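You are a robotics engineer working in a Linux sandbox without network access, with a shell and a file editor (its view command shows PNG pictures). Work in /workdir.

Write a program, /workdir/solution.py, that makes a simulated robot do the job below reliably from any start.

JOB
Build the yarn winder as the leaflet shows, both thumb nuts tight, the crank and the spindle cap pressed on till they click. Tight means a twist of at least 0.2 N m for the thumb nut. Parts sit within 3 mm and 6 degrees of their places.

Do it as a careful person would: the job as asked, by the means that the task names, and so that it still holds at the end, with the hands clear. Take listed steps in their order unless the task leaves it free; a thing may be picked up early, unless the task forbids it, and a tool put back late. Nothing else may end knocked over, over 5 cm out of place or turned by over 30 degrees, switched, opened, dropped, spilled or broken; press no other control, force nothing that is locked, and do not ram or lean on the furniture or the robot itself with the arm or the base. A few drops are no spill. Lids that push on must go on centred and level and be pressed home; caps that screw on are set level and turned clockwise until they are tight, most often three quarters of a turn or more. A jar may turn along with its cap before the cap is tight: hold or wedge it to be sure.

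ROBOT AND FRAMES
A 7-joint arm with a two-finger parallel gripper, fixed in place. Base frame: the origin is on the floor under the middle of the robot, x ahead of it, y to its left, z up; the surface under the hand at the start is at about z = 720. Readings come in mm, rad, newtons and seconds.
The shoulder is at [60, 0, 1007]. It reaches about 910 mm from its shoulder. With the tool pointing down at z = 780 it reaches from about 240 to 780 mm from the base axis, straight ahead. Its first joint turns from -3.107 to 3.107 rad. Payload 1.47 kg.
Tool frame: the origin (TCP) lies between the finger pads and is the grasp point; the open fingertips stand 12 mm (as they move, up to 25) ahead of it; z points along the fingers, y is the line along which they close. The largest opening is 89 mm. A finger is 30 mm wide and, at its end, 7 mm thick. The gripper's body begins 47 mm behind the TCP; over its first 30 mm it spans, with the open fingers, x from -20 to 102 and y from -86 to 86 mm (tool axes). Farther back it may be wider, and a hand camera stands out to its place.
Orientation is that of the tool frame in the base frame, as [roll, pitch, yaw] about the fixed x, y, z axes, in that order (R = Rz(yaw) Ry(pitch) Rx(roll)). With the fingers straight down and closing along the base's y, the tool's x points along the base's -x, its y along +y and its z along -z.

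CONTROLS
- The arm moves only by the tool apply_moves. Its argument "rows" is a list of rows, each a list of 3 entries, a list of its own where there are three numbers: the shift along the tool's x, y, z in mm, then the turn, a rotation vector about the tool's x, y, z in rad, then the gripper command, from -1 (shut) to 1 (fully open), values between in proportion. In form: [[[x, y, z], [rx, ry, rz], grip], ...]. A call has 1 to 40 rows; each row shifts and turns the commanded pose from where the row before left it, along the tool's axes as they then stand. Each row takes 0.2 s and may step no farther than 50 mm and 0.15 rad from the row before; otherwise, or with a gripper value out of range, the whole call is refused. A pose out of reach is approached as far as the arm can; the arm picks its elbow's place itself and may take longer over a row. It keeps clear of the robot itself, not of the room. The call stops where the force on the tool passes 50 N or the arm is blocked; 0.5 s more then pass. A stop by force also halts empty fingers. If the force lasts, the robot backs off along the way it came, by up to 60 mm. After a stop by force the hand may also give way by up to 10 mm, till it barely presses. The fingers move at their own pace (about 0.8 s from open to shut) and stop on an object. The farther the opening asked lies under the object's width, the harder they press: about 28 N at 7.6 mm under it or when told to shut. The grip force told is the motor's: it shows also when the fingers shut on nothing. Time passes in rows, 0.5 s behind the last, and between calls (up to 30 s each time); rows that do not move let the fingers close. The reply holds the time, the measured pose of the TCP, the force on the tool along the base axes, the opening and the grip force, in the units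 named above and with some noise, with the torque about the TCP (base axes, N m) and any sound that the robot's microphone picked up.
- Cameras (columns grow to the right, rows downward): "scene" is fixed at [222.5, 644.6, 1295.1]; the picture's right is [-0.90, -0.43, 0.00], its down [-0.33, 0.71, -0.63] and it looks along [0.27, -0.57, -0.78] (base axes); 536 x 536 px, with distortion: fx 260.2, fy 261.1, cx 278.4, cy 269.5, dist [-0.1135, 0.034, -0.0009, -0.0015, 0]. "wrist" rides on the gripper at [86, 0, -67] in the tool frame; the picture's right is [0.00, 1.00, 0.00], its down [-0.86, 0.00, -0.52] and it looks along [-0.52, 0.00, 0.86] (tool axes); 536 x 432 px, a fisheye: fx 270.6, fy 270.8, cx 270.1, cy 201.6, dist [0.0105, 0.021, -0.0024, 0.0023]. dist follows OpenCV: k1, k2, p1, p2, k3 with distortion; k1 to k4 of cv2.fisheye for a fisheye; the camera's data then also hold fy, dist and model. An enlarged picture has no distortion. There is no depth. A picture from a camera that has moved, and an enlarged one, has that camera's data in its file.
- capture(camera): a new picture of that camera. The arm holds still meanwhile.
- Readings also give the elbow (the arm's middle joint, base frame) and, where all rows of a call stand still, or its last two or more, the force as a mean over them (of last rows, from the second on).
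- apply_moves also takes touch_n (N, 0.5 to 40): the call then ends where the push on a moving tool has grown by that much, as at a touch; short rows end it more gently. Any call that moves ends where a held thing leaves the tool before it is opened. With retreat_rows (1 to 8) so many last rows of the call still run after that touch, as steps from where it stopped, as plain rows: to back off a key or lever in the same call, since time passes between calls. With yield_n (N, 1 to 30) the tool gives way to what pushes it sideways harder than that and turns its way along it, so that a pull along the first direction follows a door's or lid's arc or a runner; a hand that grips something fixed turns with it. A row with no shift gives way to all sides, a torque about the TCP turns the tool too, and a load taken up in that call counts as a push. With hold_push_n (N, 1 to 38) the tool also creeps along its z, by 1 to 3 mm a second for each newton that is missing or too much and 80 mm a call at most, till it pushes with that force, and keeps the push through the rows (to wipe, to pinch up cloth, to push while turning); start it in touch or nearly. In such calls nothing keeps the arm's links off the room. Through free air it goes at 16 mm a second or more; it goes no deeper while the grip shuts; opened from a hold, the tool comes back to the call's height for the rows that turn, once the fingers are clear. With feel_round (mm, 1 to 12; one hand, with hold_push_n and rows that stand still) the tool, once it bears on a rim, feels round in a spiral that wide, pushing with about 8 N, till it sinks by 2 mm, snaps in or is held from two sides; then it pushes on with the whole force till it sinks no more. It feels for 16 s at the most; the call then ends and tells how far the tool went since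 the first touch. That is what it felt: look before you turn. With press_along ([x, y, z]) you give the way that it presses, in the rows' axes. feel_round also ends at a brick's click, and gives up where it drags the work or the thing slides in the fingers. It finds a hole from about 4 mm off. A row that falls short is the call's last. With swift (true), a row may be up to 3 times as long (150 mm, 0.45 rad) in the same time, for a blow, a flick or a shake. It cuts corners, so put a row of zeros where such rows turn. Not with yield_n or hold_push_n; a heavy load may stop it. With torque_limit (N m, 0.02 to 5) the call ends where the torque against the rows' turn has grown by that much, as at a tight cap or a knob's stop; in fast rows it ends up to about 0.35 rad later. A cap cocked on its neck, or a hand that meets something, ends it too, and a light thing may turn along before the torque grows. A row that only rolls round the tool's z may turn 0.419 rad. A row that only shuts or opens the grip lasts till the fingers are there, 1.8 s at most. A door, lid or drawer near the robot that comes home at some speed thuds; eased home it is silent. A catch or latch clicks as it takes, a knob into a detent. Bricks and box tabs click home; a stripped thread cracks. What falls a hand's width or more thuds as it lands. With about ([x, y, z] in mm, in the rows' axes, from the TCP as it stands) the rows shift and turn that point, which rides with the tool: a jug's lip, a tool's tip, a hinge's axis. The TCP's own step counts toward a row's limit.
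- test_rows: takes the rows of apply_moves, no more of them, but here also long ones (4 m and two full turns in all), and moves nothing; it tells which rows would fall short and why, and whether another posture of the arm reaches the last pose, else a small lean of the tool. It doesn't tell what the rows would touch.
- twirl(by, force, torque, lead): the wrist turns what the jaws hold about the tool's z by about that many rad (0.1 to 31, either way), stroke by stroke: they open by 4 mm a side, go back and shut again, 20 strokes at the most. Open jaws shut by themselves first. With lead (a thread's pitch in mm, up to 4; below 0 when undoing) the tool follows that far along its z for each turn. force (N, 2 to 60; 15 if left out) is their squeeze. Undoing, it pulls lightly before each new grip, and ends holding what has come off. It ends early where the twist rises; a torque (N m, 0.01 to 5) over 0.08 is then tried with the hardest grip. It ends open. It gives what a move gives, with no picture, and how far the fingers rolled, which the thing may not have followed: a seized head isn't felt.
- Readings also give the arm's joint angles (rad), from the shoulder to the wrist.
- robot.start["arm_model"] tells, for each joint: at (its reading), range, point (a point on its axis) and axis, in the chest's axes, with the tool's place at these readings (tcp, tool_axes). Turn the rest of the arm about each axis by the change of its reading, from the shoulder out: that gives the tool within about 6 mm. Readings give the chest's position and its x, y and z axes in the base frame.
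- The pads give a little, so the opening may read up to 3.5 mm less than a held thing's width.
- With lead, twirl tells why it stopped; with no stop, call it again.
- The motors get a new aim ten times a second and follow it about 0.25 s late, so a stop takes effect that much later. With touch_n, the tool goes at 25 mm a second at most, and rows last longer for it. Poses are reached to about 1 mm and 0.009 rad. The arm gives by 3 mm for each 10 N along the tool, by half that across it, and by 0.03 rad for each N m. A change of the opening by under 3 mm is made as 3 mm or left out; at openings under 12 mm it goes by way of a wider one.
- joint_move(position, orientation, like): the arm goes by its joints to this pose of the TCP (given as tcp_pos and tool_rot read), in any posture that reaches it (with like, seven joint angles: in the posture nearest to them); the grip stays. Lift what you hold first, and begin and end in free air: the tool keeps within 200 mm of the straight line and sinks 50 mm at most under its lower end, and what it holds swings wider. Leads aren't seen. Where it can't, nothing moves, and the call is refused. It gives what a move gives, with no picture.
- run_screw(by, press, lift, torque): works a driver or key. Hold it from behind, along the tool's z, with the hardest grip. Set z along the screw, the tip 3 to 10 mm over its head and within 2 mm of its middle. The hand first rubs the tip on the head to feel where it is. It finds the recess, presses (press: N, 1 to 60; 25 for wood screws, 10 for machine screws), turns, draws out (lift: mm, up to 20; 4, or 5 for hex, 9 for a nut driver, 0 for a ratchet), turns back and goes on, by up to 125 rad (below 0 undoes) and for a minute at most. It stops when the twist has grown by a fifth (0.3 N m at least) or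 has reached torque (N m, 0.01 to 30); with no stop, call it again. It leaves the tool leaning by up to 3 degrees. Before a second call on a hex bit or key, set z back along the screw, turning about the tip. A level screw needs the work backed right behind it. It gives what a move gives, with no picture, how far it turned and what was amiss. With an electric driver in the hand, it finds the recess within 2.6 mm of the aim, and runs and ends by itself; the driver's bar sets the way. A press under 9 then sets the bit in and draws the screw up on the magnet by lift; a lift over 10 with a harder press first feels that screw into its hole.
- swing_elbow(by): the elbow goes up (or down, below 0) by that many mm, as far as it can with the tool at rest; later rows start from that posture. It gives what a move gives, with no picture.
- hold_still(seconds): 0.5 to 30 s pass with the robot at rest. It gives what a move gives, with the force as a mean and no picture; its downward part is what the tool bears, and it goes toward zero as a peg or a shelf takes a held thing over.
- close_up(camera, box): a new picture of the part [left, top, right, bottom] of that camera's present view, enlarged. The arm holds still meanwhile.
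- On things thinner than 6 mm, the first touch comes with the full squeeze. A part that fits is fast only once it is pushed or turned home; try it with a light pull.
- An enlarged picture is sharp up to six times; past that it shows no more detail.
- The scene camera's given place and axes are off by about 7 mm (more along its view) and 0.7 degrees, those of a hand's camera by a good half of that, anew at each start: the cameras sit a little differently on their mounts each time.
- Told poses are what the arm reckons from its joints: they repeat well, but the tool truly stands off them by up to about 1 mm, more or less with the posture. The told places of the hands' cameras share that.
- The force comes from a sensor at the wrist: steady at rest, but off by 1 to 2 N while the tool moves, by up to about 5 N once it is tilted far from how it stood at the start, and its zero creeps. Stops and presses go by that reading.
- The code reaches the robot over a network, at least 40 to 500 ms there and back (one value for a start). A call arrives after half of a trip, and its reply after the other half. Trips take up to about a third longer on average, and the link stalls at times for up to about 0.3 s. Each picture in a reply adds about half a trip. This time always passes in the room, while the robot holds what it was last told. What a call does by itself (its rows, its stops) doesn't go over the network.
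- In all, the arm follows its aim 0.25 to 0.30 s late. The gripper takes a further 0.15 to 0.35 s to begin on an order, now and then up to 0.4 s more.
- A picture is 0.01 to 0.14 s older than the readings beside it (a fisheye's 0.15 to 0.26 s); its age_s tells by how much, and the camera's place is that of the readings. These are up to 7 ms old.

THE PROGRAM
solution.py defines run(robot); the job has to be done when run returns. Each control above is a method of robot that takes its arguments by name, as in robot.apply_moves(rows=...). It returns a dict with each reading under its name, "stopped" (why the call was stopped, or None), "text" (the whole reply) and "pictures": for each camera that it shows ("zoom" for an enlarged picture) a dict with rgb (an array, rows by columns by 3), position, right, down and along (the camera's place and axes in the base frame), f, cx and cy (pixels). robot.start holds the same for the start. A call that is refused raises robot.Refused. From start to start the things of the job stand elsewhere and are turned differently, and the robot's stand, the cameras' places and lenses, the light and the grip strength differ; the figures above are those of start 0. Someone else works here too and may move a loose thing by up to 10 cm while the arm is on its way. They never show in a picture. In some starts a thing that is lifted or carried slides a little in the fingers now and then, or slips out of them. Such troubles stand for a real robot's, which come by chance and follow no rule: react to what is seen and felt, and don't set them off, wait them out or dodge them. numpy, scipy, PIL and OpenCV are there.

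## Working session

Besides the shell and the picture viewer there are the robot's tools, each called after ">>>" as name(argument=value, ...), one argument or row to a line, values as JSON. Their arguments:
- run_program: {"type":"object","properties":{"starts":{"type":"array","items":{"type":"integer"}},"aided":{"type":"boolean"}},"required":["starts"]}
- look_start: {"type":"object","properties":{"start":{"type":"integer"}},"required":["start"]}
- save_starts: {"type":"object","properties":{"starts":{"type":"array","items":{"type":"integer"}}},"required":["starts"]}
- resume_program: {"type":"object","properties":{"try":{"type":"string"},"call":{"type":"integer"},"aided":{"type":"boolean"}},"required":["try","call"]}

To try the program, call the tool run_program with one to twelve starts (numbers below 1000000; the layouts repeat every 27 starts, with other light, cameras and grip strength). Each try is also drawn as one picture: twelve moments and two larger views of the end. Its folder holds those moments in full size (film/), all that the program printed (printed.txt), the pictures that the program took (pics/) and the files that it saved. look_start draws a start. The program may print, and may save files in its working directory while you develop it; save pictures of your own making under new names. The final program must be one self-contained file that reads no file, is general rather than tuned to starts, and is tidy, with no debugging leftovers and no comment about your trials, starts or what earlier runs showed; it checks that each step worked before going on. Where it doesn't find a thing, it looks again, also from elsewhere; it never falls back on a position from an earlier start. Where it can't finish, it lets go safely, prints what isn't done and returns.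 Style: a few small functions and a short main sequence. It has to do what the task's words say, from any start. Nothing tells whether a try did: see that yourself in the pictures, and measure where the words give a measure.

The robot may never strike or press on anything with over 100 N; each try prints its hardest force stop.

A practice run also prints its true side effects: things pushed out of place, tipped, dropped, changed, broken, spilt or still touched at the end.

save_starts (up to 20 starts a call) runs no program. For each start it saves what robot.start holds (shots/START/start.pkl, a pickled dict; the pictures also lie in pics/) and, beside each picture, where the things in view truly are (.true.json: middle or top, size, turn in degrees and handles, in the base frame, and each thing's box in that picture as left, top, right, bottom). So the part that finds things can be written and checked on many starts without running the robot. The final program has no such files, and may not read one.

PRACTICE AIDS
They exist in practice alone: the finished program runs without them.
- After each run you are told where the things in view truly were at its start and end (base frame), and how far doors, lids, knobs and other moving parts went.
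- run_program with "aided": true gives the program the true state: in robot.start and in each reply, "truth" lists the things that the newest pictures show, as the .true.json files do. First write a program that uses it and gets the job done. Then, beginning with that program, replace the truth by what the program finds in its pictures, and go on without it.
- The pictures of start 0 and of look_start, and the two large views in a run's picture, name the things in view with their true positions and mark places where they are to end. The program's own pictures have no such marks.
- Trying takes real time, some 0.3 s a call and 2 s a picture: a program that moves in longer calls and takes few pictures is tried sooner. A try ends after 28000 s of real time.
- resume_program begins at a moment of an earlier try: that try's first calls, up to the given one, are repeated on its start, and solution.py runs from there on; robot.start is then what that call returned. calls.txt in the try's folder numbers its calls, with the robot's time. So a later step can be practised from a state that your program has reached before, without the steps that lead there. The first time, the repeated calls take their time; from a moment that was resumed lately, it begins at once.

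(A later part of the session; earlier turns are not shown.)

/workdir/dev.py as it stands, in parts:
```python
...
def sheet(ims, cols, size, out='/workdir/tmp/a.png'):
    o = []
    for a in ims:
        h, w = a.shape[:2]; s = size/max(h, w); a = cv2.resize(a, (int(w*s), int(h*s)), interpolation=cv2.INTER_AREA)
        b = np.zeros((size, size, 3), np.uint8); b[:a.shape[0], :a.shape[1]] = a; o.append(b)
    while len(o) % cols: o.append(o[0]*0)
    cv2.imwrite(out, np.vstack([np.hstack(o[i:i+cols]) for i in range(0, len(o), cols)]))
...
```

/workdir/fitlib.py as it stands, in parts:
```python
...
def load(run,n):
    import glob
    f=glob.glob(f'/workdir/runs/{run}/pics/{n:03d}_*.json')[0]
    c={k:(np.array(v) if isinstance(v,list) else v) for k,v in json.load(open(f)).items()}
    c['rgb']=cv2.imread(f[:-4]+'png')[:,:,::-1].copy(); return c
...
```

>>> run_program(
  starts=[100,101,102,103,104,105,106,107,108],
)

```text
start 100: the program ran to its end; ended at 1425 s after 702 calls; force stops 0; side effects: none; picture: runs/030_start100/film.png
truly, at the start (base frame, mm): red gear middle [206.0, 524.0, 747.0], turned -15.0 degrees; blue gear middle [394.0, 633.0, 735.0], turned -132.0 degrees; spindle gear middle [491.0, 134.0, 796.0], turned -147.0 degrees; gear bridge middle [375.0, 312.0, 734.0], turned -44.0 degrees; cone platter middle [537.0, 214.0, 729.0], turned -45.0 degrees; winding cone middle [608.0, 52.0, 761.0], turned 33.0 degrees; tall yarn guide middle [691.0, 215.0, 794.0], turned 28.0 degrees; short yarn guide middle [639.0, 186.0, 772.0], turned 28.0 degrees; thumb nut middle [346.0, 247.0, 727.0], turned 87.0 degrees; thumb nut middle [344.0, 590.0, 727.0], turned 63.0 degrees; winder crank middle [332.0, 496.0, 730.0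], turned 175.0 degrees; spindle cap middle [768.0, 133.0, 729.0], turned -153.0 degrees; bridge rest middle [375.0, 312.0, 725.0], turned -44.0 degrees
truly, at the end (base frame, mm): red gear middle [477.0, 463.0, 772.0], turned -6.0 degrees; blue gear middle [524.0, 416.0, 760.0], turned -68.0 degrees; gear bridge middle [513.0, 428.0, 762.0], turned -45.0 degrees; cone platter middle [554.0, 386.0, 797.0], turned 119.0 degrees; winding cone middle [555.0, 386.0, 847.0], turned 62.0 degrees; tall yarn guide middle [645.0, 338.0, 792.0], turned 135.0 degrees; short yarn guide middle [603.0, 295.0, 770.0], turned 135.0 degrees; thumb nut middle [590.0, 350.0, 773.0], turned 124.0 degrees; thumb nut middle [435.0, 506.0, 773.0], turned 40.0 degrees; winder crank middle [461.0, 447.0, 808.0], turned -44.0 degrees; spindle cap middle [554.0, 386.0, 898.0], turned 177.0 degrees; guide block middle [663.0, 200.0, 732.0], turned -62.0 degrees; bridge rest middle [374.0, 312.0, 725.0], turned -44.0 degrees; leaflet middle [680.0, 634.0, 853.0], turned -50.0 degrees
The yarn winder is built.

start 101: the program ran to its end; ended at 19 s after 11 calls; force stops 0; side effects: none; picture: runs/030_start101/film.png
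truly, at the start (base frame, mm): red gear middle [233.0, 418.0, 747.0], turned 49.0 degrees; blue gear middle [407.0, 528.0, 735.0], turned 58.0 degrees; spindle gear middle [813.0, 116.0, 796.0], turned 127.0 degrees; gear bridge middle [415.0, 167.0, 734.0], turned -43.0 degrees; cone platter middle [580.0, 113.0, 729.0], turned -45.0 degrees; winding cone middle [714.0, 99.0, 761.0], turned -176.0 degrees; tall yarn guide middle [650.0, 6.0, 794.0], turned 18.0 degrees; short yarn guide middle [593.0, -13.0, 772.0], turned 18.0 degrees; thumb nut middle [675.0, 337.0, 727.0], turned -150.0 degrees; thumb nut middle [751.0, 218.0, 727.0], turned -122.0 degrees; winder crank middle [538.0, 190.0, 730.0], turned 0.0 degrees; spindle cap middle [791.0, 40.0, 729.0], turned -9.0 degrees; guide block middle [622.0, -3.0, 732.0], turned -72.0 degrees; bridge rest middle [415.0, 167.0, 725.0], turned -43.0 degrees
truly, at the end (base frame, mm): red gear middle [233.0, 418.0, 747.0], turned 49.0 degrees; blue gear middle [407.0, 528.0, 735.0], turned 58.0 degrees; spindle gear middle [813.0, 116.0, 796.0], turned 127.0 degrees; gear bridge middle [415.0, 167.0, 734.0], turned -43.0 degrees; cone platter middle [580.0, 113.0, 729.0], turned -45.0 degrees; winding cone middle [714.0, 99.0, 761.0], turned -176.0 degrees; tall yarn guide middle [650.0, 6.0, 794.0], turned 18.0 degrees; short yarn guide middle [593.0, -13.0, 772.0], turned 18.0 degrees; thumb nut middle [675.0, 337.0, 727.0], turned -150.0 degrees; thumb nut middle [751.0, 218.0, 727.0], turned -122.0 degrees; winder crank middle [538.0, 190.0, 730.0], turned 0.0 degrees; spindle cap middle [791.0, 40.0, 729.0], turned -9.0 degrees
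Stopped: the base is not in sight. Not done: red gear, blue gear, spindle gear, gear bridge, left thumb nut, right thumb nut, winder crank, cone platter, winding cone, spindle cap, tall yarn guide, short yarn guide.

start 102: the program ran to its end; ended at 1478 s after 756 calls; force stops 0; side effects: none; picture: runs/030_start102/film.png
truly, at the start (base frame, mm): red gear middle [170.0, 426.0, 747.0], turned -39.0 degrees; blue gear middle [525.0, 518.0, 735.0], turned 56.0 degrees; spindle gear middle [762.0, 255.0, 796.0], turned -78.0 degrees; gear bridge middle [364.0, 223.0, 734.0], turned -45.0 degrees; cone platter middle [559.0, 116.0, 729.0], turned -51.0 degrees; winding cone middle [669.0, 342.0, 761.0], turned -166.0 degrees; tall yarn guide middle [722.0, 106.0, 794.0], turned 19.0 degrees; short yarn guide middle [665.0, 87.0, 772.0], turned 19.0 degrees; thumb nut middle [337.0, 166.0, 727.0], turned 16.0 degrees; thumb nut middle [616.0, 395.0, 727.0], turned 8.0 degrees; winder crank middle [460.0, 242.0, 730.0], turned 161.0 degrees; spindle cap middle [385.0, 288.0, 729.0], turned -164.0 degrees; bridge rest middle [364.0, 223.0, 725.0], turned -45.0 degrees; green braiding bobbin middle [167.0, 547.0, 738.0], turned -45.0 degrees; blue braiding bobbin middle [106.0, 502.0, 738.0], turned -45.0 degrees; red braiding bobbin middle [212.0, 608.0, 738.0], turned -45.0 degrees
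truly, at the end (base frame, mm): red gear middle [477.0, 393.0, 772.0], turned -32.0 degrees; blue gear middle [525.0, 346.0, 760.0], turned 180.0 degrees; spindle gear middle [554.0, 315.0, 821.0], turned -45.0 degrees; gear bridge middle [513.0, 357.0, 762.0], turned -45.0 degrees; cone platter middle [554.0, 316.0, 797.0], turned -167.0 degrees; winding cone middle [555.0, 316.0, 847.0], turned -165.0 degrees; tall yarn guide middle [646.0, 267.0, 792.0], turned -45.0 degrees; short yarn guide middle [603.0, 224.0, 770.0], turned 134.0 degrees; thumb nut middle [590.0, 280.0, 773.0], turned 65.0 degrees; thumb nut middle [435.0, 435.0, 773.0], turned -59.0 degrees; winder crank middle [461.0, 377.0, 808.0], turned -45.0 degrees; spindle cap middle [554.0, 315.0, 898.0], turned -149.0 degrees; guide block middle [694.0, 97.0, 732.0], turned -71.0 degrees; bridge rest middle [364.0, 223.0, 725.0], turned -45.0 degrees; leaflet middle [728.0, 540.0, 853.0], turned -43.0 degrees
The yarn winder is built.

start 103: the program crashed; ended at 192 s after 122 calls; force stops 0; side effects: none; picture: runs/030_start103/film.png
truly, at the start (base frame, mm): red gear middle [179.0, 470.0, 747.0], turned 131.0 degrees; blue gear middle [442.0, 636.0, 735.0], turned 59.0 degrees; spindle gear middle [800.0, 362.0, 796.0], turned -146.0 degrees; gear bridge middle [314.0, 328.0, 734.0], turned -49.0 degrees; cone platter middle [520.0, 284.0, 729.0], turned -139.0 degrees; winding cone middle [548.0, 543.0, 761.0], turned -125.0 degrees; tall yarn guide middle [565.0, 197.0, 794.0], turned 72.0 degrees; short yarn guide middle [546.0, 140.0, 772.0], turned 72.0 degrees; thumb nut middle [348.0, 582.0, 727.0], turned -132.0 degrees; thumb nut middle [230.0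, 618.0, 727.0], turned -123.0 degrees; winder crank middle [650.0, 285.0, 730.0], turned 150.0 degrees; spindle cap middle [668.0, 188.0, 729.0], turned 86.0 degrees; blue braiding bobbin middle [70.0, 608.0, 738.0], turned -45.0 degrees; green braiding bobbin middle [132.0, 653.0, 738.0], turned -45.0 degrees; red braiding bobbin middle [17.0, 661.0, 738.0], turned -45.0 degrees; bridge rest middle [314.0, 328.0, 725.0], turned -49.0 degrees
truly, at the end (base frame, mm): red gear middle [442.0, 499.0, 772.0], turned 135.0 degrees; blue gear middle [489.0, 452.0, 760.0], turned 45.0 degrees; spindle gear middle [800.0, 362.0, 796.0], turned -146.0 degrees; gear bridge middle [314.0, 328.0, 734.0], turned -49.0 degrees; cone platter middle [520.0, 284.0, 729.0], turned -139.0 degrees; winding cone middle [548.0, 543.0, 761.0], turned -125.0 degrees; tall yarn guide middle [565.0, 197.0, 794.0], turned 72.0 degrees; short yarn guide middle [546.0, 140.0, 772.0], turned 72.0 degrees; thumb nut middle [348.0, 582.0, 727.0], turned -132.0 degrees; thumb nut middle [230.0, 618.0, 727.0], turned -123.0 degrees; winder crank middle [650.0, 285.0, 730.0], turned 150.0 degrees; spindle cap middle [668.0, 188.0, 729.0], turned 86.0 degrees; yellow braiding bobbin middle [238.0, 759.0, 738.0], turned -45.0 degrees; red braiding bobbin middle [176.0, 714.0, 738.0], turned -45.0 degrees; green braiding bobbin middle [132.0, 653.0, 738.0], turned -45.0 degrees; blue braiding bobbin middle [185.0, 812.0, 738.0], turned -45.0 degrees
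Traceback (most recent call last):
  File "solution.py", line 1966, in run
    try: _run(_Robot(robot))
         ~~~~^^^^^^^^^^^^^^^
  File "solution.py", line 1870, in run
    troubles, done = fit_on(arm, room, left[0]), STEPS[:STEPS.index(left.pop(0))]
                     ~~~~~~^^^^^^^^^^^^^^^^^^^^
  File "solution.py", line 1958, in fit_on
    try: return _fit_on(arm, room, part)
                ~~~~~~~^^^^^^^^^^^^^^^^^
  File "solution.py", line 1844, in fit_on
    locate(arm, room, part)
    ~~~~~~^^^^^^^^^^^^^^^^^
  File "solution.py", line 1426, in locate
    pose = search(arm, room, part)
  File "solution.py", line 1413, in anywhere
    return best_identified(arm, room, part, [*guesses, room.base @ part.seat], 0.36, 5)
  File "solution.py", line 1386, in best_identified
    room.vacant += tried[-1:] * (support < 0.08)
                   ~~~~~~~~~~~^~~~~~~~~~~~~~~~~~
TypeError: can't multiply sequence by non-int of type 'numpy.bool'

start 104: the program ran to its end; ended at 1452 s after 872 calls; force stops 0; side effects: none; picture: runs/030_start104/film.png
truly, at the start (base frame, mm): red gear middle [414.0, 660.0, 747.0], turned -166.0 degrees; blue gear middle [234.0, 416.0, 735.0], turned -44.0 degrees; spindle gear middle [704.0, 379.0, 796.0], turned -9.0 degrees; gear bridge middle [401.0, 225.0, 734.0], turned -52.0 degrees; cone platter middle [523.0, 263.0, 729.0], turned -55.0 degrees; winding cone middle [712.0, 142.0, 761.0], turned -131.0 degrees; tall yarn guide middle [617.0, 161.0, 794.0], turned 25.0 degrees; short yarn guide middle [563.0, 136.0, 772.0], turned 25.0 degrees; thumb nut middle [607.0, 484.0, 727.0], turned 138.0 degrees; thumb nut middle [353.0, 443.0, 727.0], turned 69.0 degrees; winder crank middle [430.0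, 330.0, 730.0], turned 18.0 degrees; spindle cap middle [647.0, 248.0, 729.0], turned 145.0 degrees; bridge rest middle [401.0, 225.0, 725.0], turned -52.0 degrees; green braiding bobbin middle [167.0, 617.0, 738.0], turned -45.0 degrees; blue braiding bobbin middle [106.0, 573.0, 738.0], turned -45.0 degrees; red braiding bobbin middle [212.0, 679.0, 738.0], turned -45.0 degrees
truly, at the end (base frame, mm): red gear middle [477.0, 463.0, 772.0], turned -135.0 degrees; blue gear middle [524.0, 416.0, 760.0], turned -68.0 degrees; spindle gear middle [554.0, 386.0, 821.0], turned 15.0 degrees; gear bridge middle [512.0, 428.0, 762.0], turned -45.0 degrees; cone platter middle [554.0, 386.0, 797.0], turned 93.0 degrees; winding cone middle [554.0, 386.0, 847.0], turned -100.0 degrees; tall yarn guide middle [646.0, 337.0, 792.0], turned 136.0 degrees; short yarn guide middle [603.0, 295.0, 770.0], turned 134.0 degrees; thumb nut middle [435.0, 506.0, 773.0], turned 109.0 degrees; thumb nut middle [590.0, 350.0, 773.0], turned 91.0 degrees; winder crank middle [461.0, 447.0, 808.0], turned -46.0 degrees; spindle cap middle [554.0, 386.0, 898.0], turned -151.0 degrees; guide block middle [590.0, 148.0, 732.0], turned -65.0 degrees; bridge rest middle [401.0, 225.0, 725.0], turned -52.0 degrees; leaflet middle [761.0, 582.0, 853.0], turned -38.0 degrees
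The yarn winder is built.

start 105: the program ran to its end; ended at 1635 s after 849 calls; force stops 0; side effects: none; picture: runs/030_start105/film.png
truly, at the start (base frame, mm): red gear middle [269.0, 463.0, 747.0], turned -53.0 degrees; blue gear middle [359.0, 518.0, 735.0], turned -49.0 degrees; spindle gear middle [663.0, 58.0, 796.0], turned -45.0 degrees; gear bridge middle [415.0, 196.0, 734.0], turned -45.0 degrees; cone platter middle [725.0, 164.0, 729.0], turned -111.0 degrees; winding cone middle [607.0, 466.0, 761.0], turned 30.0 degrees; tall yarn guide middle [610.0, 193.0, 794.0], turned 46.0 degrees; short yarn guide middle [569.0, 150.0, 772.0], turned 46.0 degrees; thumb nut middle [512.0, 216.0, 727.0], turned -47.0 degrees; thumb nut middle [421.0, 600.0, 727.0], turned 15.0 degrees; winder crank middle [488.0, 287.0, 730.0], turned 26.0 degrees; spindle cap middle [445.0, 323.0, 729.0], turned -74.0 degrees; blue braiding bobbin middle [141.0, 537.0, 738.0], turned -45.0 degrees; red braiding bobbin middle [88.0, 590.0, 738.0], turned -45.0 degrees; green braiding bobbin middle [203.0, 582.0, 738.0], turned -45.0 degrees; yellow braiding bobbin middle [150.0, 635.0, 738.0], turned -45.0 degrees
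truly, at the end (base frame, mm): red gear middle [513.0, 428.0, 772.0], turned -71.0 degrees; blue gear middle [560.0, 381.0, 760.0], turned -90.0 degrees; spindle gear middle [590.0, 351.0, 821.0], turned -15.0 degrees; gear bridge middle [548.0, 393.0, 762.0], turned -45.0 degrees; cone platter middle [590.0, 351.0, 797.0], turned -81.0 degrees; winding cone middle [590.0, 351.0, 847.0], turned 15.0 degrees; tall yarn guide middle [681.0, 302.0, 792.0], turned 135.0 degrees; short yarn guide middle [639.0, 260.0, 770.0], turned 135.0 degrees; thumb nut middle [626.0, 315.0, 773.0], turned 0.0 degrees; thumb nut middle [470.0, 470.0, 773.0], turned -29.0 degrees; winder crank middle [497.0, 412.0, 808.0], turned -44.0 degrees; spindle cap middle [590.0, 351.0, 898.0], turned -74.0 degrees; guide block middle [590.0, 171.0, 732.0], turned -44.0 degrees; bridge rest middle [415.0, 196.0, 725.0], turned -45.0 degrees; leaflet middle [750.0, 576.0, 853.0], turned -44.0 degrees
blue gear: it has moved
The yarn winder is built.

start 106: the program ran to its end; ended at 1874 s after 835 calls; force stops 0; side effects: none; picture: runs/030_start106/film.png
truly, at the start (base frame, mm): red gear middle [234.0, 500.0, 747.0], turned 45.0 degrees; blue gear middle [408.0, 566.0, 735.0], turned -106.0 degrees; spindle gear middle [731.0, 260.0, 796.0], turned -40.0 degrees; gear bridge middle [352.0, 242.0, 734.0], turned -48.0 degrees; cone platter middle [672.0, 79.0, 729.0], turned 26.0 degrees; winding cone middle [654.0, 331.0, 761.0], turned -132.0 degrees; tall yarn guide middle [620.0, 166.0, 794.0], turned 50.0 degrees; short yarn guide middle [581.0, 120.0, 772.0], turned 50.0 degrees; thumb nut middle [467.0, 134.0, 727.0], turned 122.0 degrees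; thumb nut middle [365.0, 348.0, 727.0], turned 49.0 degrees; winder crank middle [461.0, 268.0, 730.0], turned 22.0 degrees; spindle cap middle [341.0, 165.0, 729.0], turned 13.0 degrees; bridge rest middle [352.0, 242.0, 725.0], turned -48.0 degrees; guide block middle [601.0, 143.0, 732.0], turned -40.0 degrees
truly, at the end (base frame, mm): red gear middle [442.0, 428.0, 772.0], turned 45.0 degrees; blue gear middle [489.0, 380.0, 760.0], turned -112.0 degrees; spindle gear middle [519.0, 350.0, 821.0], turned -15.0 degrees; gear bridge middle [478.0, 392.0, 762.0], turned -45.0 degrees; cone platter middle [519.0, 350.0, 797.0], turned 102.0 degrees; winding cone middle [519.0, 351.0, 847.0], turned -117.0 degrees; tall yarn guide middle [611.0, 302.0, 792.0], turned 135.0 degrees; short yarn guide middle [568.0, 260.0, 770.0], turned 134.0 degrees; thumb nut middle [400.0, 470.0, 773.0], turned 141.0 degrees; thumb nut middle [555.0, 315.0, 773.0], turned 80.0 degrees; winder crank middle [426.0, 412.0, 808.0], turned -45.0 degrees; spindle cap middle [519.0, 350.0, 898.0], turned 14.0 degrees; guide block middle [600.0, 143.0, 732.0], turned -40.0 degrees; bridge rest middle [352.0, 242.0, 725.0], turned -48.0 degrees; leaflet middle [649.0, 590.0, 853.0], turned -56.0 degrees
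The yarn winder is built.

start 107: the program crashed; ended at 1458 s after 729 calls; force stops 0; side effects: none; picture: runs/030_start107/film.png
truly, at the start (base frame, mm): red gear middle [313.0, 587.0, 747.0], turned -79.0 degrees; blue gear middle [426.0, 636.0, 735.0], turned -116.0 degrees; spindle gear middle [860.0, 326.0, 796.0], turned -109.0 degrees; gear bridge middle [403.0, 342.0, 734.0], turned -42.0 degrees; cone platter middle [555.0, 216.0, 729.0], turned -37.0 degrees; winding cone middle [649.0, 54.0, 761.0], turned 172.0 degrees; tall yarn guide middle [673.0, 205.0, 794.0], turned 51.0 degrees; short yarn guide middle [634.0, 159.0, 772.0], turned 51.0 degrees; thumb nut middle [528.0, 310.0, 727.0], turned -154.0 degrees; thumb nut middle [316.0, 343.0, 727.0], turned 124.0 degrees; winder crank middle [453.0, 429.0, 730.0], turned 176.0 degrees; spindle cap middle [396.0, 483.0, 729.0], turned -13.0 degrees; bridge rest middle [403.0, 342.0, 725.0], turned -42.0 degrees
truly, at the end (base frame, mm): red gear middle [513.0, 499.0, 772.0], turned -96.0 degrees; blue gear middle [560.0, 451.0, 760.0], turned -135.0 degrees; spindle gear middle [590.0, 422.0, 821.0], turned -137.0 degrees; gear bridge middle [548.0, 464.0, 762.0], turned -45.0 degrees; cone platter middle [555.0, 216.0, 729.0], turned -37.0 degrees; winding cone middle [649.0, 54.0, 761.0], turned 172.0 degrees; tall yarn guide middle [673.0, 205.0, 794.0], turned 51.0 degrees; thumb nut middle [470.0, 541.0, 773.0], turned -163.0 degrees; winder crank middle [352.0, 485.0, 740.0], turned -14.0 degrees; spindle cap middle [396.0, 483.0, 729.0], turned -13.0 degrees; bridge rest middle [403.0, 342.0, 725.0], turned -42.0 degrees; green braiding bobbin middle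 [203.0, 653.0, 738.0], turned -45.0 degrees; red braiding bobbin middle [247.0, 714.0, 738.0], turned -45.0 degrees; blue braiding bobbin middle [141.0, 608.0, 738.0], turned -45.0 degrees; yellow braiding bobbin middle [309.0, 759.0, 738.0], turned -45.0 degrees; yellow braiding bobbin middle [150.0, 706.0, 738.0], turned -45.0 degrees
right thumb nut: it has moved
winder crank: it slipped from the fingers
Traceback (most recent call last):
  File "solution.py", line 1966, in run
    try: _run(_Robot(robot))
         ~~~~^^^^^^^^^^^^^^^
  File "solution.py", line 1870, in run
    troubles, done = fit_on(arm, room, left[0]), STEPS[:STEPS.index(left.pop(0))]
                     ~~~~~~^^^^^^^^^^^^^^^^^^^^
  File "solution.py", line 1958, in fit_on
    try: return _fit_on(arm, room, part)
                ~~~~~~~^^^^^^^^^^^^^^^^^
  File "solution.py", line 1844, in fit_on
    locate(arm, room, part)
    ~~~~~~^^^^^^^^^^^^^^^^^
  File "solution.py", line 1426, in locate
    pose = search(arm, room, part)
  File "solution.py", line 1399, in as_fallen
    return best_identified(arm, room, part, [seat] * int(norm(last[:2] - seat[:2, 3]) < 12) + guesses, 0.5, 2)
  File "solution.py", line 1386, in best_identified
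    room.vacant += tried[-1:] * (support < 0.08)
                   ~~~~~~~~~~~^~~~~~~~~~~~~~~~~~
TypeError: can't multiply sequence by non-int of type 'numpy.bool'

start 108: the program crashed; ended at 252 s after 170 calls; force stops 0; side effects: none; picture: runs/030_start108/film.png
truly, at the start (base frame, mm): red gear middle [400.0, 322.0, 747.0], turned -25.0 degrees; blue gear middle [290.0, 551.0, 735.0], turned -170.0 degrees; spindle gear middle [664.0, 314.0, 796.0], turned 104.0 degrees; gear bridge middle [222.0, 347.0, 734.0], turned -51.0 degrees; cone platter middle [467.0, 171.0, 729.0], turned -134.0 degrees; winding cone middle [585.0, 429.0, 761.0], turned -2.0 degrees; tall yarn guide middle [614.0, 106.0, 794.0], turned 13.0 degrees; short yarn guide middle [556.0, 92.0, 772.0], turned 13.0 degrees; thumb nut middle [253.0, 495.0, 727.0], turned 48.0 degrees; thumb nut middle [503.0, 490.0, 727.0], turned 111.0 degrees; winder crank middle [364.0, 592.0, 730.0], turned -57.0 degrees; spindle cap middle [691.0, 183.0, 729.0], turned -101.0 degrees; guide block middle [585.0, 99.0, 732.0], turned -77.0 degrees
truly, at the end (base frame, mm): red gear middle [407.0, 463.0, 772.0], turned 58.0 degrees; blue gear middle [454.0, 416.0, 760.0], turned 180.0 degrees; spindle gear middle [484.0, 386.0, 821.0], turned 135.0 degrees; gear bridge middle [263.0, 364.0, 724.0], turned -51.0 degrees; cone platter middle [467.0, 171.0, 729.0], turned -134.0 degrees; winding cone middle [585.0, 429.0, 761.0], turned -2.0 degrees; tall yarn guide middle [614.0, 106.0, 794.0], turned 13.0 degrees; short yarn guide middle [556.0, 92.0, 772.0], turned 13.0 degrees; thumb nut middle [253.0, 495.0, 727.0], turned 48.0 degrees; thumb nut middle [503.0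, 490.0, 727.0], turned 111.0 degrees; winder crank middle [364.0, 592.0, 730.0], turned -57.0 degrees; spindle cap middle [691.0, 183.0, 729.0], turned -101.0 degrees; bridge rest middle [219.0, 345.0, 725.0], turned -49.0 degrees; green braiding bobbin middle [97.0, 617.0, 738.0], turned -45.0 degrees; blue braiding bobbin middle [35.0, 573.0, 738.0], turned -45.0 degrees; red braiding bobbin middle [141.0, 679.0, 738.0], turned -45.0 degrees
gear bridge: it slipped from the fingers
Traceback (most recent call last):
  File "solution.py", line 1966, in run
    try: _run(_Robot(robot))
         ~~~~^^^^^^^^^^^^^^^
  File "solution.py", line 1870, in run
    troubles, done = fit_on(arm, room, left[0]), STEPS[:STEPS.index(left.pop(0))]
                     ~~~~~~^^^^^^^^^^^^^^^^^^^^
  File "solution.py", line 1958, in fit_on
    try: return _fit_on(arm, room, part)
                ~~~~~~~^^^^^^^^^^^^^^^^^
  File "solution.py", line 1844, in fit_on
    locate(arm, room, part)
    ~~~~~~^^^^^^^^^^^^^^^^^
  File "solution.py", line 1426, in locate
    pose = search(arm, room, part)
  File "solution.py", line 1399, in as_fallen
    return best_identified(arm, room, part, [seat] * int(norm(last[:2] - seat[:2, 3]) < 12) + guesses, 0.5, 2)
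  File "solution.py", line 1386, in best_identified
    room.vacant += tried[-1:] * (support < 0.08)
                   ~~~~~~~~~~~^~~~~~~~~~~~~~~~~~
TypeError: can't multiply sequence by non-int of type 'numpy.bool'
```

```bash
cd /workdir && ls runs/030_start101 runs/030_start101/pics && cat runs/030_start101/log.txt | cut -c1-260; cat dev.py | head -80; cat mont.py
```

```text
runs/030_start101:
calls.txt
film
film.png
log.txt
pics
printed.txt
solution.py
views.pkl

runs/030_start101/pics:
000_scene.json
000_scene.png
000_wrist.json
000_wrist.png
006_wrist.json
006_wrist.png
010_wrist.json
010_wrist.png
014_wrist.json
014_wrist.png
  #1 _follow2<find_base apply 10  t3 (173.9 -406.6 1099.1 h128.4 l0.0) F [0.2, 0.1, -0.5] T [-0.01, 0.04, -0.01] w 88.8   
  #2 take_posture<find_base joint 0  t6 (174.5 -406.1 1098.6 h-74.1 l0.1) F [0.7, -0.1, 0.1] T [0.03, 0.1, 0.0] w 88.8   
  #3 _follow2<find_base apply 4  t8 (197.6 -483.1 1098.2 h-74.1 l27.7) F [0.5, 0.4, -0.9] T [-0.09, 0.07, -0.06] w 88.8   
  #6 _follow2<find_base apply 5  t13 (24.1 -501.9 1098.8 h-94.0 l28.0) F [0.4, -0.3, -0.1] T [0.04, 0.04, -0.04] w 88.8   
  #9 _follow2<find_base apply 9  t18 (352.3 -407.2 1098.5 h-54.1 l28.3) F [0.7, -0.5, -0.4] T [0.07, 0.08, -0.04] w 88.8   
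"""offline helpers: exec the sources"""
import glob, json, pickle, sys, time
for _f in sorted(glob.glob('/workdir/src/[a-y]_*.py')): exec(compile(open(_f).read(), _f, 'exec'))
np.set_printoptions(precision=2, suppress=True, linewidth=160)
def pic(run, n):
    f = glob.glob(f'/workdir/runs/{run}*/pics/{n:03d}_*.json')[0]
    c = {k: (np.array(v) if isinstance(v, list) else v) for k, v in json.load(open(f)).items()}
    c['rgb'] = cv2.imread(f[:-4]+'png')[:, :, ::-1].copy(); return c
def draw(view, shape, pose, s=1, img=None, col=(0,255,0), others=()):
    im = cv2.resize(view.rgb[:, :, ::-1], None, fx=s, fy=s, interpolation=cv2.INTER_CUBIC) if img is None else img
    for u in outline(view, shape, pose, view.pose, others)[1]:
        cv2.circle(im, (int(((u[0]+.5)*s-.5)*16), int(((u[1]+.5)*s-.5)*16)), 14, col, -1, cv2.LINE_AA, 4)
    return im
def sheet(ims, cols, size, out='/workdir/tmp/a.png'):
    o = []
    for a in ims:
        h, w = a.shape[:2]; s = size/max(h, w); a = cv2.resize(a, (int(w*s), int(h*s)), interpolation=cv2.INTER_AREA)
        b = np.zeros((size, size, 3), np.uint8); b[:a.shape[0], :a.shape[1]] = a; o.append(b)
    while len(o) % cols: o.append(o[0]*0)
    cv2.imwrite(out, np.vstack([np.hstack(o[i:i+cols]) for i in range(0, len(o), cols)]))
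def fit_dims(views, make, D, pose, sigma, search=3, rounds=(3,2,1.5,1,.7,.5,.5)):
    """coordinate-wise dims fit by numeric derivative of edge points (same count assumed)"""
    keys = list(D); d = np.array([D[k] for k in keys], float); d0=d.copy()
    pose, sup = fit_pose(views, make(D), pose, sigma, search)
    errs=[np.zeros(3) for v in views]
    for mm in rounds:
        A=[];b=[];W=[]; n=len(d)+6+3*len(views)
        for i,v in enumerate(views):
            def px(z, keep=None):
                P=shift(*(errs[i]+z[len(d)+6+3*i:][:3]))@pose@nudge(z[len(d):len(d)+6]); sh=make(dict(zip(keys,d+z[:len(d)])))
                p,t=joined([q.edges(carry(inv(P),v.pose[:3,3])) for q in sh]); return carry(P,p),carry(P,p+.1*t),sh,P
            w,w2,sh,P=px(np.zeros(n)); u=v.project(w); N=unit(v.project(w2)-u)[:,::-1]*(-1,1)
            k=v.shows(u)&in_sight(w,v.pose[:3,3],[(sh,P)]); sc=v.focal[0]/np.median(norm(w-v.pose[:3,3],axis=1))
            o,wt=nearest_edges(v,u[k],N[k],max(2,mm*sc)); J=np.zeros((k.sum(),n))
            for j in list(range(len(d)+6))+list(range(len(d)+6+3*i,len(d)+9+3*i)):
                for e in (1e-4,-1e-4):
                    q=px(np.eye(n)[j]*e)[0]
                    if len(q)==len(w): J[:,j]=((v.project(q)-u)*N).sum(1)[k]/e; break
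            A.append(J/sc);b.append(o/sc);W.append(wt)
        A=np.vstack(A);b=np.concatenate(b);W=np.concatenate(W); pr=np.r_[[1.5]*len(d),np.maximum(sigma,1e-6),[.1]*3*len(views)]; z=np.zeros(n)
        cur=np.r_[d-d0,np.zeros(6),np.concatenate(errs)]
        for it in range(6):
            w=W/(1+((b-A@z)/max(.15,mm/2*.7**it))**2)**2/.3**2
            z=np.linalg.solve(A.T*w@A+np.diag(1/pr**2),A.T*w@b-cur/pr**2)
        d=d+z[:len(d)]; pose=pose@nudge(z[len(d):len(d)+6]); errs=[e+z[len(d)+6+3*i:][:3] for i,e in enumerate(errs)]
    return dict(zip(keys,d.round(2).tolist())), pose
def load_survey(run):
    S = pickle.load(open(glob.glob(f'/workdir/runs/{run}/survey.pkl')[0], 'rb'))
    V = [View(s['pic'], cover=[(hand_shape(89, 12), s['tool'])]) for s in S[1:]]
    return S[0]['base'], View(S[0]['pic']), V[0::2], V[1::2]
def truth(start):
    T = {}
    for s in (start % 27, start % 27 + 27):
        for f in glob.glob(f'/workdir/shots/{s}/pics/*.true.json'):
            got = {}
            for t in json.load(open(f))['things']: got.setdefault(t['name'], []).append(t)
            for k, v in got.items():
                if len(v) > len(T.get(k, [])): T[k] = v
    return T
def room_pic(room):
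    H = np.maximum(room.relief(room.others()), room.clutter)
    im = cv2.applyColorMap(np.clip(np.sqrt(H)*15, 0, 255).astype(np.uint8), cv2.COLORMAP_TURBO); im[~room.top] //= 3
    for n, o in room.walls: im[room.grid.places @ n[:2] < o] = 200
    return im[::-1, ::-1].copy()
def desc(P): return '(%.0f %.0f %.0f h%.0f l%.0f)' % (*P[:3,3], heading_of(P)/DEG, np.arcsin(P[2,0])/DEG)
class LazyView(View):
    def __init__(self, f, c):
        p = {k: (np.array(v) if isinstance(v, list) else v) for k, v in json.load(open(f)).items()}
        p['rgb'] = np.ones((9, 9, 3), np.uint8); w = round(c['width'])
        View.__init__(self, p, cover=[(hand_shape(w, round(fingertip(w))), c['tool'])]); del self.rgb, self.tone, self.size, self.table; self.earlier = None
        self.file, self.pose, self.call, self.who, self.tool, self.width = f, c['pose'], c['call'], c['who'], c['tool'], w
        assert norm(self.told - c['told']) < 0.5
    def __getattr__(self, name):
        if name not in ('rgb', 'tone', 'size', 'table'): raise AttributeError(name)
        self.rgb = cv2.imread(self.file[:-4] + 'png')[:, :, ::-1].copy(); self.size = np.array(self.rgb.shape[1::-1])
        self.tone = cv2.GaussianBlur(np.sqrt(self.rgb.astype(np.float32) + 4), (0, 0), 0.8)
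        self.table = table_colour(2 * np.log(self.tone[::3, ::3]), self.earlier and self.earlier.table); return getattr(self, name)
def load_views(run):
    d = glob.glob(f'/workdir/runs/{run}*')[0]; out = []
    files = sorted((f for f in glob.glob(d + '/pics/*.json') if not f.endswith('true.json')), key=lambda f: (int(f.split('/')[-1].split('_')[0]), f))
import cv2,glob,numpy as np,sys
def mont(files,out,cols=3,size=536,label=True):
    im=[]
    for x in files:
        a=cv2.imread(x); h,w=a.shape[:2]; s=size/max(h,w)
        a=cv2.resize(a,(int(w*s),int(h*s)),interpolation=cv2.INTER_AREA if s<1 else cv2.INTER_CUBIC)
        b=np.zeros((size,size,3),np.uint8); b[:a.shape[0],:a.shape[1]]=a
        if label: cv2.putText(b,x.split('/')[-1][:-4],(4,16),0,0.5,(255,255,255),1)
        im.append(b)
    while len(im)%cols: im.append(np.zeros_like(im[0]))
    cv2.imwrite(out,np.vstack([np.hstack(im[i:i+cols]) for i in range(0,len(im),cols)]))
if __name__=='__main__':
    mont(sys.argv[4:],sys.argv[1],int(sys.argv[2]),int(sys.argv[3]))
```

```bash
cd /workdir && grep -n "STOCK\|IDENT\|AT \|fit[0-9]" runs/030_start103/log.txt | cut -c1-330 | tail -30; cat tmp/lib.py
```

```text
8:  fit2 w base [ 0.93  0.03  0.39 -0.   -0.    1.9  -0.58 -1.85 -2.77 -3.76  2.61 -0.89] sup 0.75 [476.62 464.18 720.39]
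9:  fit3 w base [ 0.01  0.    0.4  -0.   -0.    0.01 -0.08 -0.06  0.   -0.14  0.19  0.01] sup 0.75 [476.62 464.18 720.4 ]
10:  fit4 w base [-0.    0.    0.4  -0.   -0.    0.04 -0.04  0.    0.01  0.    0.08 -0.03] sup 0.75 [476.62 464.18 720.4 ]
11:  fit5 w base [ 0.    0.    0.4  -0.   -0.   -0.    0.02  0.   -0.01  0.01 -0.04 -0.01] sup 0.75 [476.62 464.18 720.4 ]
13:STOCK {'base': [477.0, 464.0], 'tall yarn guide': [566.0, 199.0], 'block': [557.0, 170.0], 'short yarn guide': [547.0, 142.0], 'red gear': [179.0, 470.0], 'blue gear': [443.0, 638.0], 'cone platter': [515.0, 278.0], 'winding cone': [547.0, 544.0], 'spindle gear': [343.0, 580.0], 'gear bridge': [313.0, 328.0], 'rest': [313.0, 
18:  fit6 w base [ 0.05 -0.    0.02 -0.   -0.    0.89 -0.55  0.1   0.32  0.31  1.17 -0.51] sup 0.74 [476.65 464.15 720.02]
19:  fit7 w base [ 0.   -0.    0.03 -0.   -0.   -0.02  0.    0.   -0.01  0.   -0.    0.02] sup 0.74 [476.65 464.14 720.03]
22:  fit8 best_fit red gear [-0.01  0.   30.01  0.   -0.    0.09] sup 0.78 [178.57 470.83 720.06]
23:AT red gear inf [-215.57 -205.98    0.03] tilt 0
28:  fit9 still_there red gear [-0.11  0.2  16.91 -0.   -0.    0.4 ] sup 0.71 [178.46 471.03 720.08]
32:  fit10 still_there red gear [-0.17 -0.12  9.95  0.   -0.   -0.15] sup 0.78 [178.29 470.92 720.09]
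36:  fit11 measure_held red gear [ 0.03 -0.06 -0.04  0.27 -0.16  0.72  0.24] sup 0.73 [440.32 499.7  794.56]
41:  fit12 put_on base [-0.18 -0.17  0.01] sup 0.74 [476.48 463.97 720.04]
50:  fit13 best_fit red gear [ 0.  0.  0.  0. -0. -0.] sup 0.80 [441.11 499.73 745.19]
51:  fit14 best_fit red gear [-0.   -0.   -0.   -0.03 -0.   -0.01] sup 0.81 [441.12 499.74 745.2 ]
52:AT red gear 0.2 [-50.29   0.05  25.16] tilt 0
54:  fit15 best_fit blue gear [ 0.    0.   12.78 -0.   -0.    0.09] sup 0.79 [441.63 636.81 720.03]
55:AT blue gear inf [-146.83   97.38   -0.  ] tilt 0
60:  fit16 still_there blue gear [ 0.16  0.16 15.68 -0.   -0.   -0.03] sup 0.77 [441.79 636.97 720.04]
64:  fit17 still_there blue gear [-0.08 -0.27  4.76  0.   -0.   -0.58] sup 0.77 [441.72 636.7  720.05]
68:  fit18 measure_held blue gear [-0.04 -0.07  0.03 -0.3  -0.1   1.58 -0.21] sup 0.73 [487.07 452.77 788.6 ]
73:  fit19 put_on base [-0.31 -0.15  0.01] sup 0.76 [476.34 464.   720.04]
82:  fit20 best_fit blue gear [-0.   -0.   -0.    0.    0.   -0.05] sup 0.81 [487.93 452.56 744.5 ]
83:  fit21 best_fit blue gear [-0.    0.    0.    0.12  0.    0.  ] sup 0.80 [487.9  452.59 744.5 ]
84:AT blue gear -0.5 [16.17 -0.22 24.47] tilt 0
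86:  fit22 best_fit spindle gear [-0.05  0.09 -0.59  0.   -0.    7.47] sup 0.12 [354.56 581.53 720.  ]
96:  fit23 best_fit spindle gear [ 0.25 -0.14 -0.49  0.   -0.   65.08] sup 0.07 [346.82 580.12 720.  ]
97:  fit24 best_fit spindle gear [  7.21  -0.23   1.01  -0.18   0.06 -36.38] sup 0.05 [370.83 577.38 743.43]
98:  fit25 best_fit spindle gear [  4.2    2.35  -3.82  -0.04  -0.02 -56.4 ] sup 0.08 [349.53 582.02 705.05]
99:IDENT spindle gear [341.65 581.14 720.  ] [346.82 580.12 720.  ] tilt 0 0.02
exec(open('/workdir/dev.py').read())
import re
def room_of(run):
    V = load_views(run); wide = [v for v in V if v.who == 'overview' and v.fisheye][:3]
    mount = inv(V[-1].told) @ V[-1].pose
    for v in wide: v.pose = v.told @ mount
    l = [x for x in open(glob.glob(f'/workdir/runs/{run}*/log.txt')[0]) if x.startswith('CAL')][-1]
    b = np.array(re.findall(r'-?\d+\.?\d*', l)[:6], float)
    return Room(shift(*b[:3]) @ turn(z=b[5]*DEG)), wide, V
def room_at(run, part):
    room, wide, V = room_of(run); take_stock(room, wide)
    for p in STEPS[:STEPS.index(part)]: room.things[p] = p.shape, room.base @ p.seat
    room.handled = set(STEPS[:STEPS.index(part) + 1])
    return room, V
class FakeArm:
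    aim = tool((400, 300, 1000), .6)
    def can_follow(self, poses): return True
```

```bash
cd /workdir && python3 mont.py tmp/a.png 3 536 runs/030_start101/pics/000_scene.png runs/030_start101/pics/000_wrist.png runs/030_start101/pics/006_wrist.png runs/030_start100/pics/000_scene.png runs/030_start103/pics/000_scene.png runs/030_start103/pics/006_wrist.png; cat runs/030_start101/pics/000_scene.json
```

```text
{"position": [221.6, 495.5, 1296.0], "right": [-0.9463, -0.3232, 0.0], "down": [-0.262, 0.767, -0.5857], "along": [0.1893, -0.5543, -0.8105], "f": 206.8, "cx": 278.4, "cy": 269.5, "fy": 207.5, "dist": [-0.1135, 0.034, -0.0009, -0.0015, 0], "model": "radial", "age_s": 0.06}
```

View /workdir/tmp/a.png

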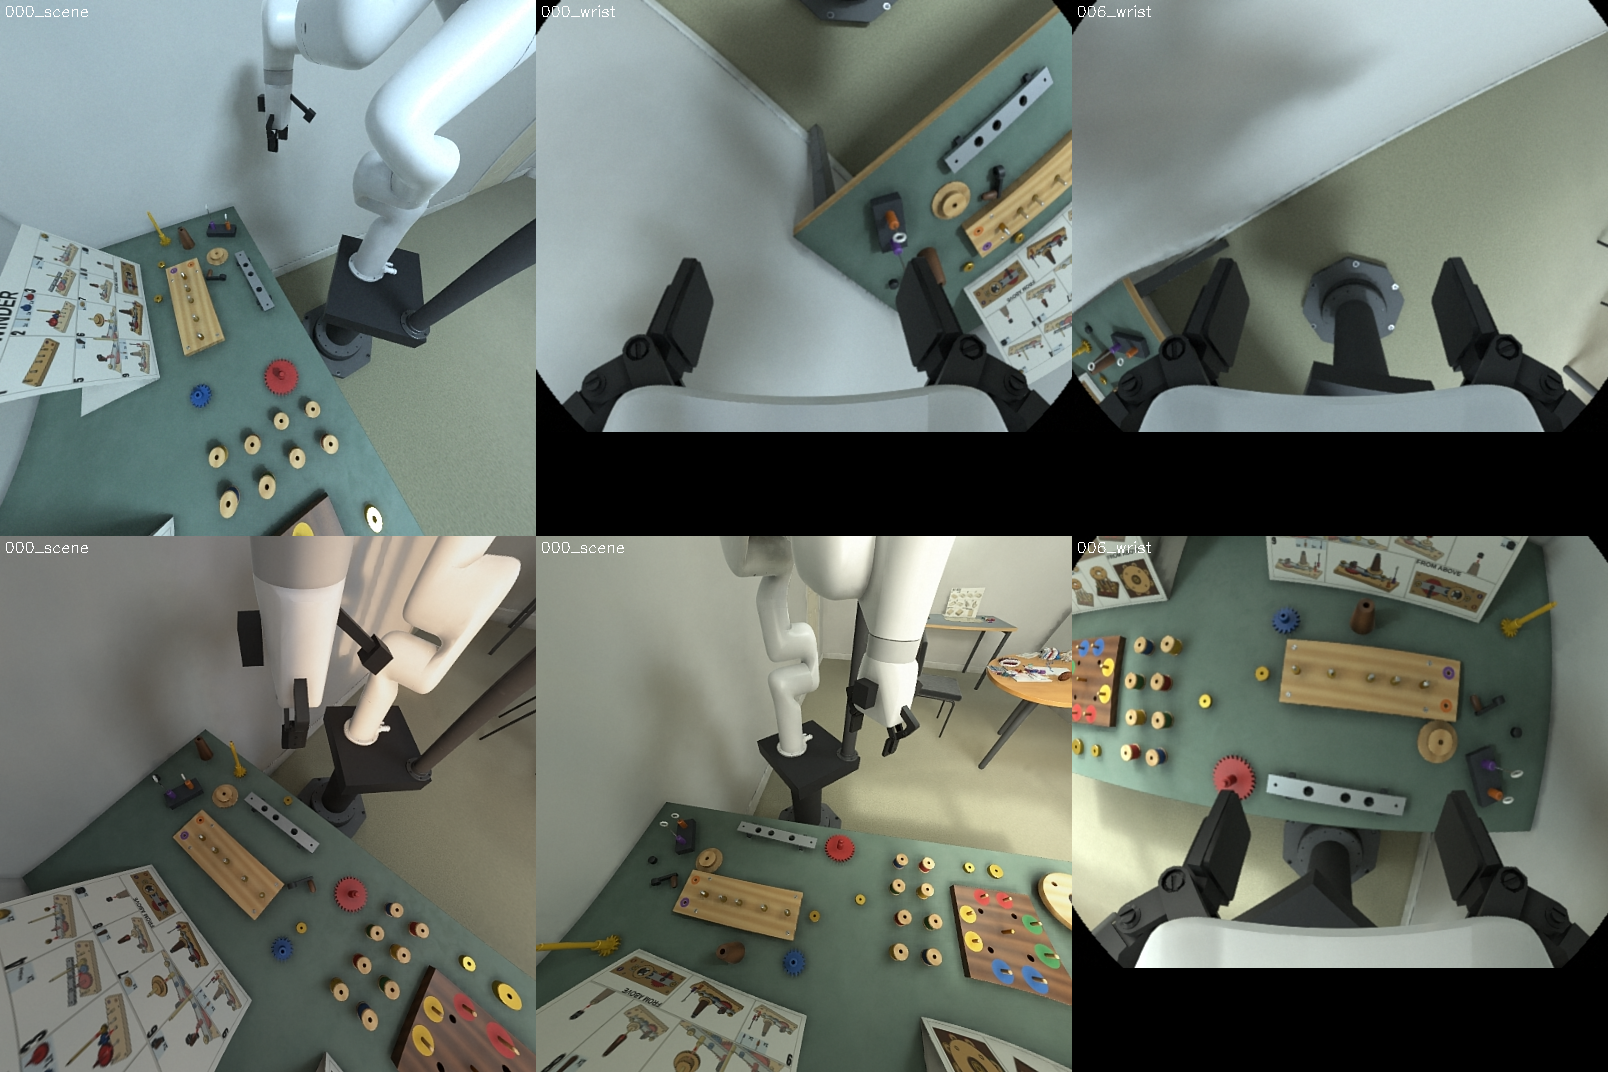

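>>> save_starts(
  starts=[200,201,202,203,204,205,206,207,208,209,210,211,212,213,214,215,216,217,218,219],
)

```text
shots/200: start.pkl, pics/000_scene.true.json, pics/000_wrist.true.json
shots/201: start.pkl, pics/000_scene.true.json, pics/000_wrist.true.json
shots/202: start.pkl, pics/000_scene.true.json, pics/000_wrist.true.json
shots/203: start.pkl, pics/000_scene.true.json, pics/000_wrist.true.json
shots/204: start.pkl, pics/000_scene.true.json, pics/000_wrist.true.json
shots/205: start.pkl, pics/000_scene.true.json, pics/000_wrist.true.json
shots/206: start.pkl, pics/000_scene.true.json, pics/000_wrist.true.json
shots/207: start.pkl, pics/000_scene.true.json, pics/000_wrist.true.json
shots/208: start.pkl, pics/000_scene.true.json, pics/000_wrist.true.json
shots/209: start.pkl, pics/000_scene.true.json, pics/000_wrist.true.json
shots/210: start.pkl, pics/000_scene.true.json, pics/000_wrist.true.json
shots/211: start.pkl, pics/000_scene.true.json, pics/000_wrist.true.json
shots/212: start.pkl, pics/000_scene.true.json, pics/000_wrist.true.json
shots/213: start.pkl, pics/000_scene.true.json, pics/000_wrist.true.json
shots/214: start.pkl, pics/000_scene.true.json, pics/000_wrist.true.json
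shots/215: start.pkl, pics/000_scene.true.json, pics/000_wrist.true.json
shots/216: start.pkl, pics/000_scene.true.json, pics/000_wrist.true.json
shots/217: start.pkl, pics/000_scene.true.json, pics/000_wrist.true.json
shots/218: start.pkl, pics/000_scene.true.json, pics/000_wrist.true.json
shots/219: start.pkl, pics/000_scene.true.json, pics/000_wrist.true.json
```

>>> save_starts(
  starts=[220,221,222,223,224,225,226,227,228,229,230,231,232,233,234,235,236,237,238,239],
)

```text
shots/220: start.pkl, pics/000_scene.true.json, pics/000_wrist.true.json
shots/221: start.pkl, pics/000_scene.true.json, pics/000_wrist.true.json
shots/222: start.pkl, pics/000_scene.true.json, pics/000_wrist.true.json
shots/223: start.pkl, pics/000_scene.true.json, pics/000_wrist.true.json
shots/224: start.pkl, pics/000_scene.true.json, pics/000_wrist.true.json
shots/225: start.pkl, pics/000_scene.true.json, pics/000_wrist.true.json
shots/226: start.pkl, pics/000_scene.true.json, pics/000_wrist.true.json
shots/227: start.pkl, pics/000_scene.true.json, pics/000_wrist.true.json
shots/228: start.pkl, pics/000_scene.true.json, pics/000_wrist.true.json
shots/229: start.pkl, pics/000_scene.true.json, pics/000_wrist.true.json
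shots/230: start.pkl, pics/000_scene.true.json, pics/000_wrist.true.json
shots/231: start.pkl, pics/000_scene.true.json, pics/000_wrist.true.json
shots/232: start.pkl, pics/000_scene.true.json, pics/000_wrist.true.json
shots/233: start.pkl, pics/000_scene.true.json, pics/000_wrist.true.json
shots/234: start.pkl, pics/000_scene.true.json, pics/000_wrist.true.json
shots/235: start.pkl, pics/000_scene.true.json, pics/000_wrist.true.json
shots/236: start.pkl, pics/000_scene.true.json, pics/000_wrist.true.json
shots/237: start.pkl, pics/000_scene.true.json, pics/000_wrist.true.json
shots/238: start.pkl, pics/000_scene.true.json, pics/000_wrist.true.json
shots/239: start.pkl, pics/000_scene.true.json, pics/000_wrist.true.json
```

>>> save_starts(
  starts=[240,241,242,243,244,245,246,247,248,249,250,251,252,253,254,255,256,257,258,259],
)

```text
shots/240: start.pkl, pics/000_scene.true.json, pics/000_wrist.true.json
shots/241: start.pkl, pics/000_scene.true.json, pics/000_wrist.true.json
shots/242: start.pkl, pics/000_scene.true.json, pics/000_wrist.true.json
shots/243: start.pkl, pics/000_scene.true.json, pics/000_wrist.true.json
shots/244: start.pkl, pics/000_scene.true.json, pics/000_wrist.true.json
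shots/245: start.pkl, pics/000_scene.true.json, pics/000_wrist.true.json
shots/246: start.pkl, pics/000_scene.true.json, pics/000_wrist.true.json
shots/247: start.pkl, pics/000_scene.true.json, pics/000_wrist.true.json
shots/248: start.pkl, pics/000_scene.true.json, pics/000_wrist.true.json
shots/249: start.pkl, pics/000_scene.true.json, pics/000_wrist.true.json
shots/250: start.pkl, pics/000_scene.true.json, pics/000_wrist.true.json
shots/251: start.pkl, pics/000_scene.true.json, pics/000_wrist.true.json
shots/252: start.pkl, pics/000_scene.true.json, pics/000_wrist.true.json
shots/253: start.pkl, pics/000_scene.true.json, pics/000_wrist.true.json
shots/254: start.pkl, pics/000_scene.true.json, pics/000_wrist.true.json
shots/255: start.pkl, pics/000_scene.true.json, pics/000_wrist.true.json
shots/256: start.pkl, pics/000_scene.true.json, pics/000_wrist.true.json
shots/257: start.pkl, pics/000_scene.true.json, pics/000_wrist.true.json
shots/258: start.pkl, pics/000_scene.true.json, pics/000_wrist.true.json
shots/259: start.pkl, pics/000_scene.true.json, pics/000_wrist.true.json
```

```bash
cd /workdir && ls shots | tr '\n' ' '; ls shots/0 shots/0/pics
```

```text
0 1 10 11 12 13 14 15 16 17 18 19 2 20 200 201 202 203 204 205 206 207 208 209 21 210 211 212 213 214 215 216 217 218 219 22 220 221 222 223 224 225 226 227 228 229 23 230 231 232 233 234 235 236 237 238 239 24 240 241 242 243 244 245 246 247 248 249 25 250 251 252 253 254 255 256 257 258 259 26 27 28 29 3 30 31 32 33 34 35 36 37 38 39 4 5 6 7 8 9 shots/0:
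pics
start.pkl

shots/0/pics:
000_scene.json
000_scene.png
000_scene.true.json
000_wrist.json
000_wrist.png
000_wrist.true.json
```

```bash
cd /workdir && python3 - <<'E'
exec(open('/workdir/dev.py').read())
ims=[cv2.imread(f'shots/{s}/pics/000_scene.png') for s in range(200,260)]
sheet(ims,10,190)
E
sed -n 80,120p dev.py; python3 -c "
import json;print(json.load(open('/workdir/shots/200/pics/000_scene.true.json')))" | cut -c1-1200
```

```text
    files = sorted((f for f in glob.glob(d + '/pics/*.json') if not f.endswith('true.json')), key=lambda f: (int(f.split('/')[-1].split('_')[0]), f))
    meta = pickle.load(open(d + '/views.pkl', 'rb')); files = files[len(files) - len(meta):]
    V = [LazyView(f, c) for c, f in zip(meta, files)]; last = None
    for v in V:
        v.earlier = last if not v.fisheye else None
        if v.fisheye: last = v
    return V
{'time_s': 0.0, 'things': [{'name': 'red gear', 'centre': [209.0, 467.0, 747.0], 'size': [89.0, 89.0, 55.0], 'yaw': 35.0, 'tilt': 0, 'foot_top_z': [720.0, 775.0], 'box': [220, 381, 268, 431]}, {'name': 'blue gear', 'centre': [290.0, 543.0, 735.0], 'size': [53.0, 53.0, 30.0], 'yaw': -9.0, 'tilt': 0, 'foot_top_z': [720.0, 750.0], 'box': [174, 378, 204, 408]}, {'name': 'spindle gear', 'centre': [580.0, -21.0, 796.0], 'size': [41.0, 41.0, 153.0], 'yaw': 38.0, 'tilt': 0, 'foot_top_z': [720.0, 873.0], 'box': [312, 162, 326, 212]}, {'name': 'gear bridge', 'centre': [331.0, 266.0, 734.0], 'size': [250.0, 34.0, 8.0], 'yaw': -49.0, 'tilt': 0, 'foot_top_z': [730.0, 738.0], 'box': [271, 262, 310, 359]}, {'name': 'cone platter', 'centre': [603.0, 192.0, 729.0], 'size': [80.0, 80.0, 18.0], 'yaw': -125.0, 'tilt': 0, 'foot_top_z': [720.0, 738.0], 'box': [243, 219, 270, 239]}, {'name': 'winding cone', 'centre': [661.0, 356.0, 761.0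], 'size': [47.0, 47.0, 82.0], 'yaw': -160.0, 'tilt': 0, 'foot_top_z': [720.0, 802.0], 'box': [183, 216, 204, 248]}, {'name': 'tall yarn guide', 'centre': [529.0, 124.0, 794.0], 'size': [16.0, 20.0, 132.0], 'yaw': 64.0, 'tilt': 0, 'foot_top_z': [728.0, 860.0], 'box': [288
```

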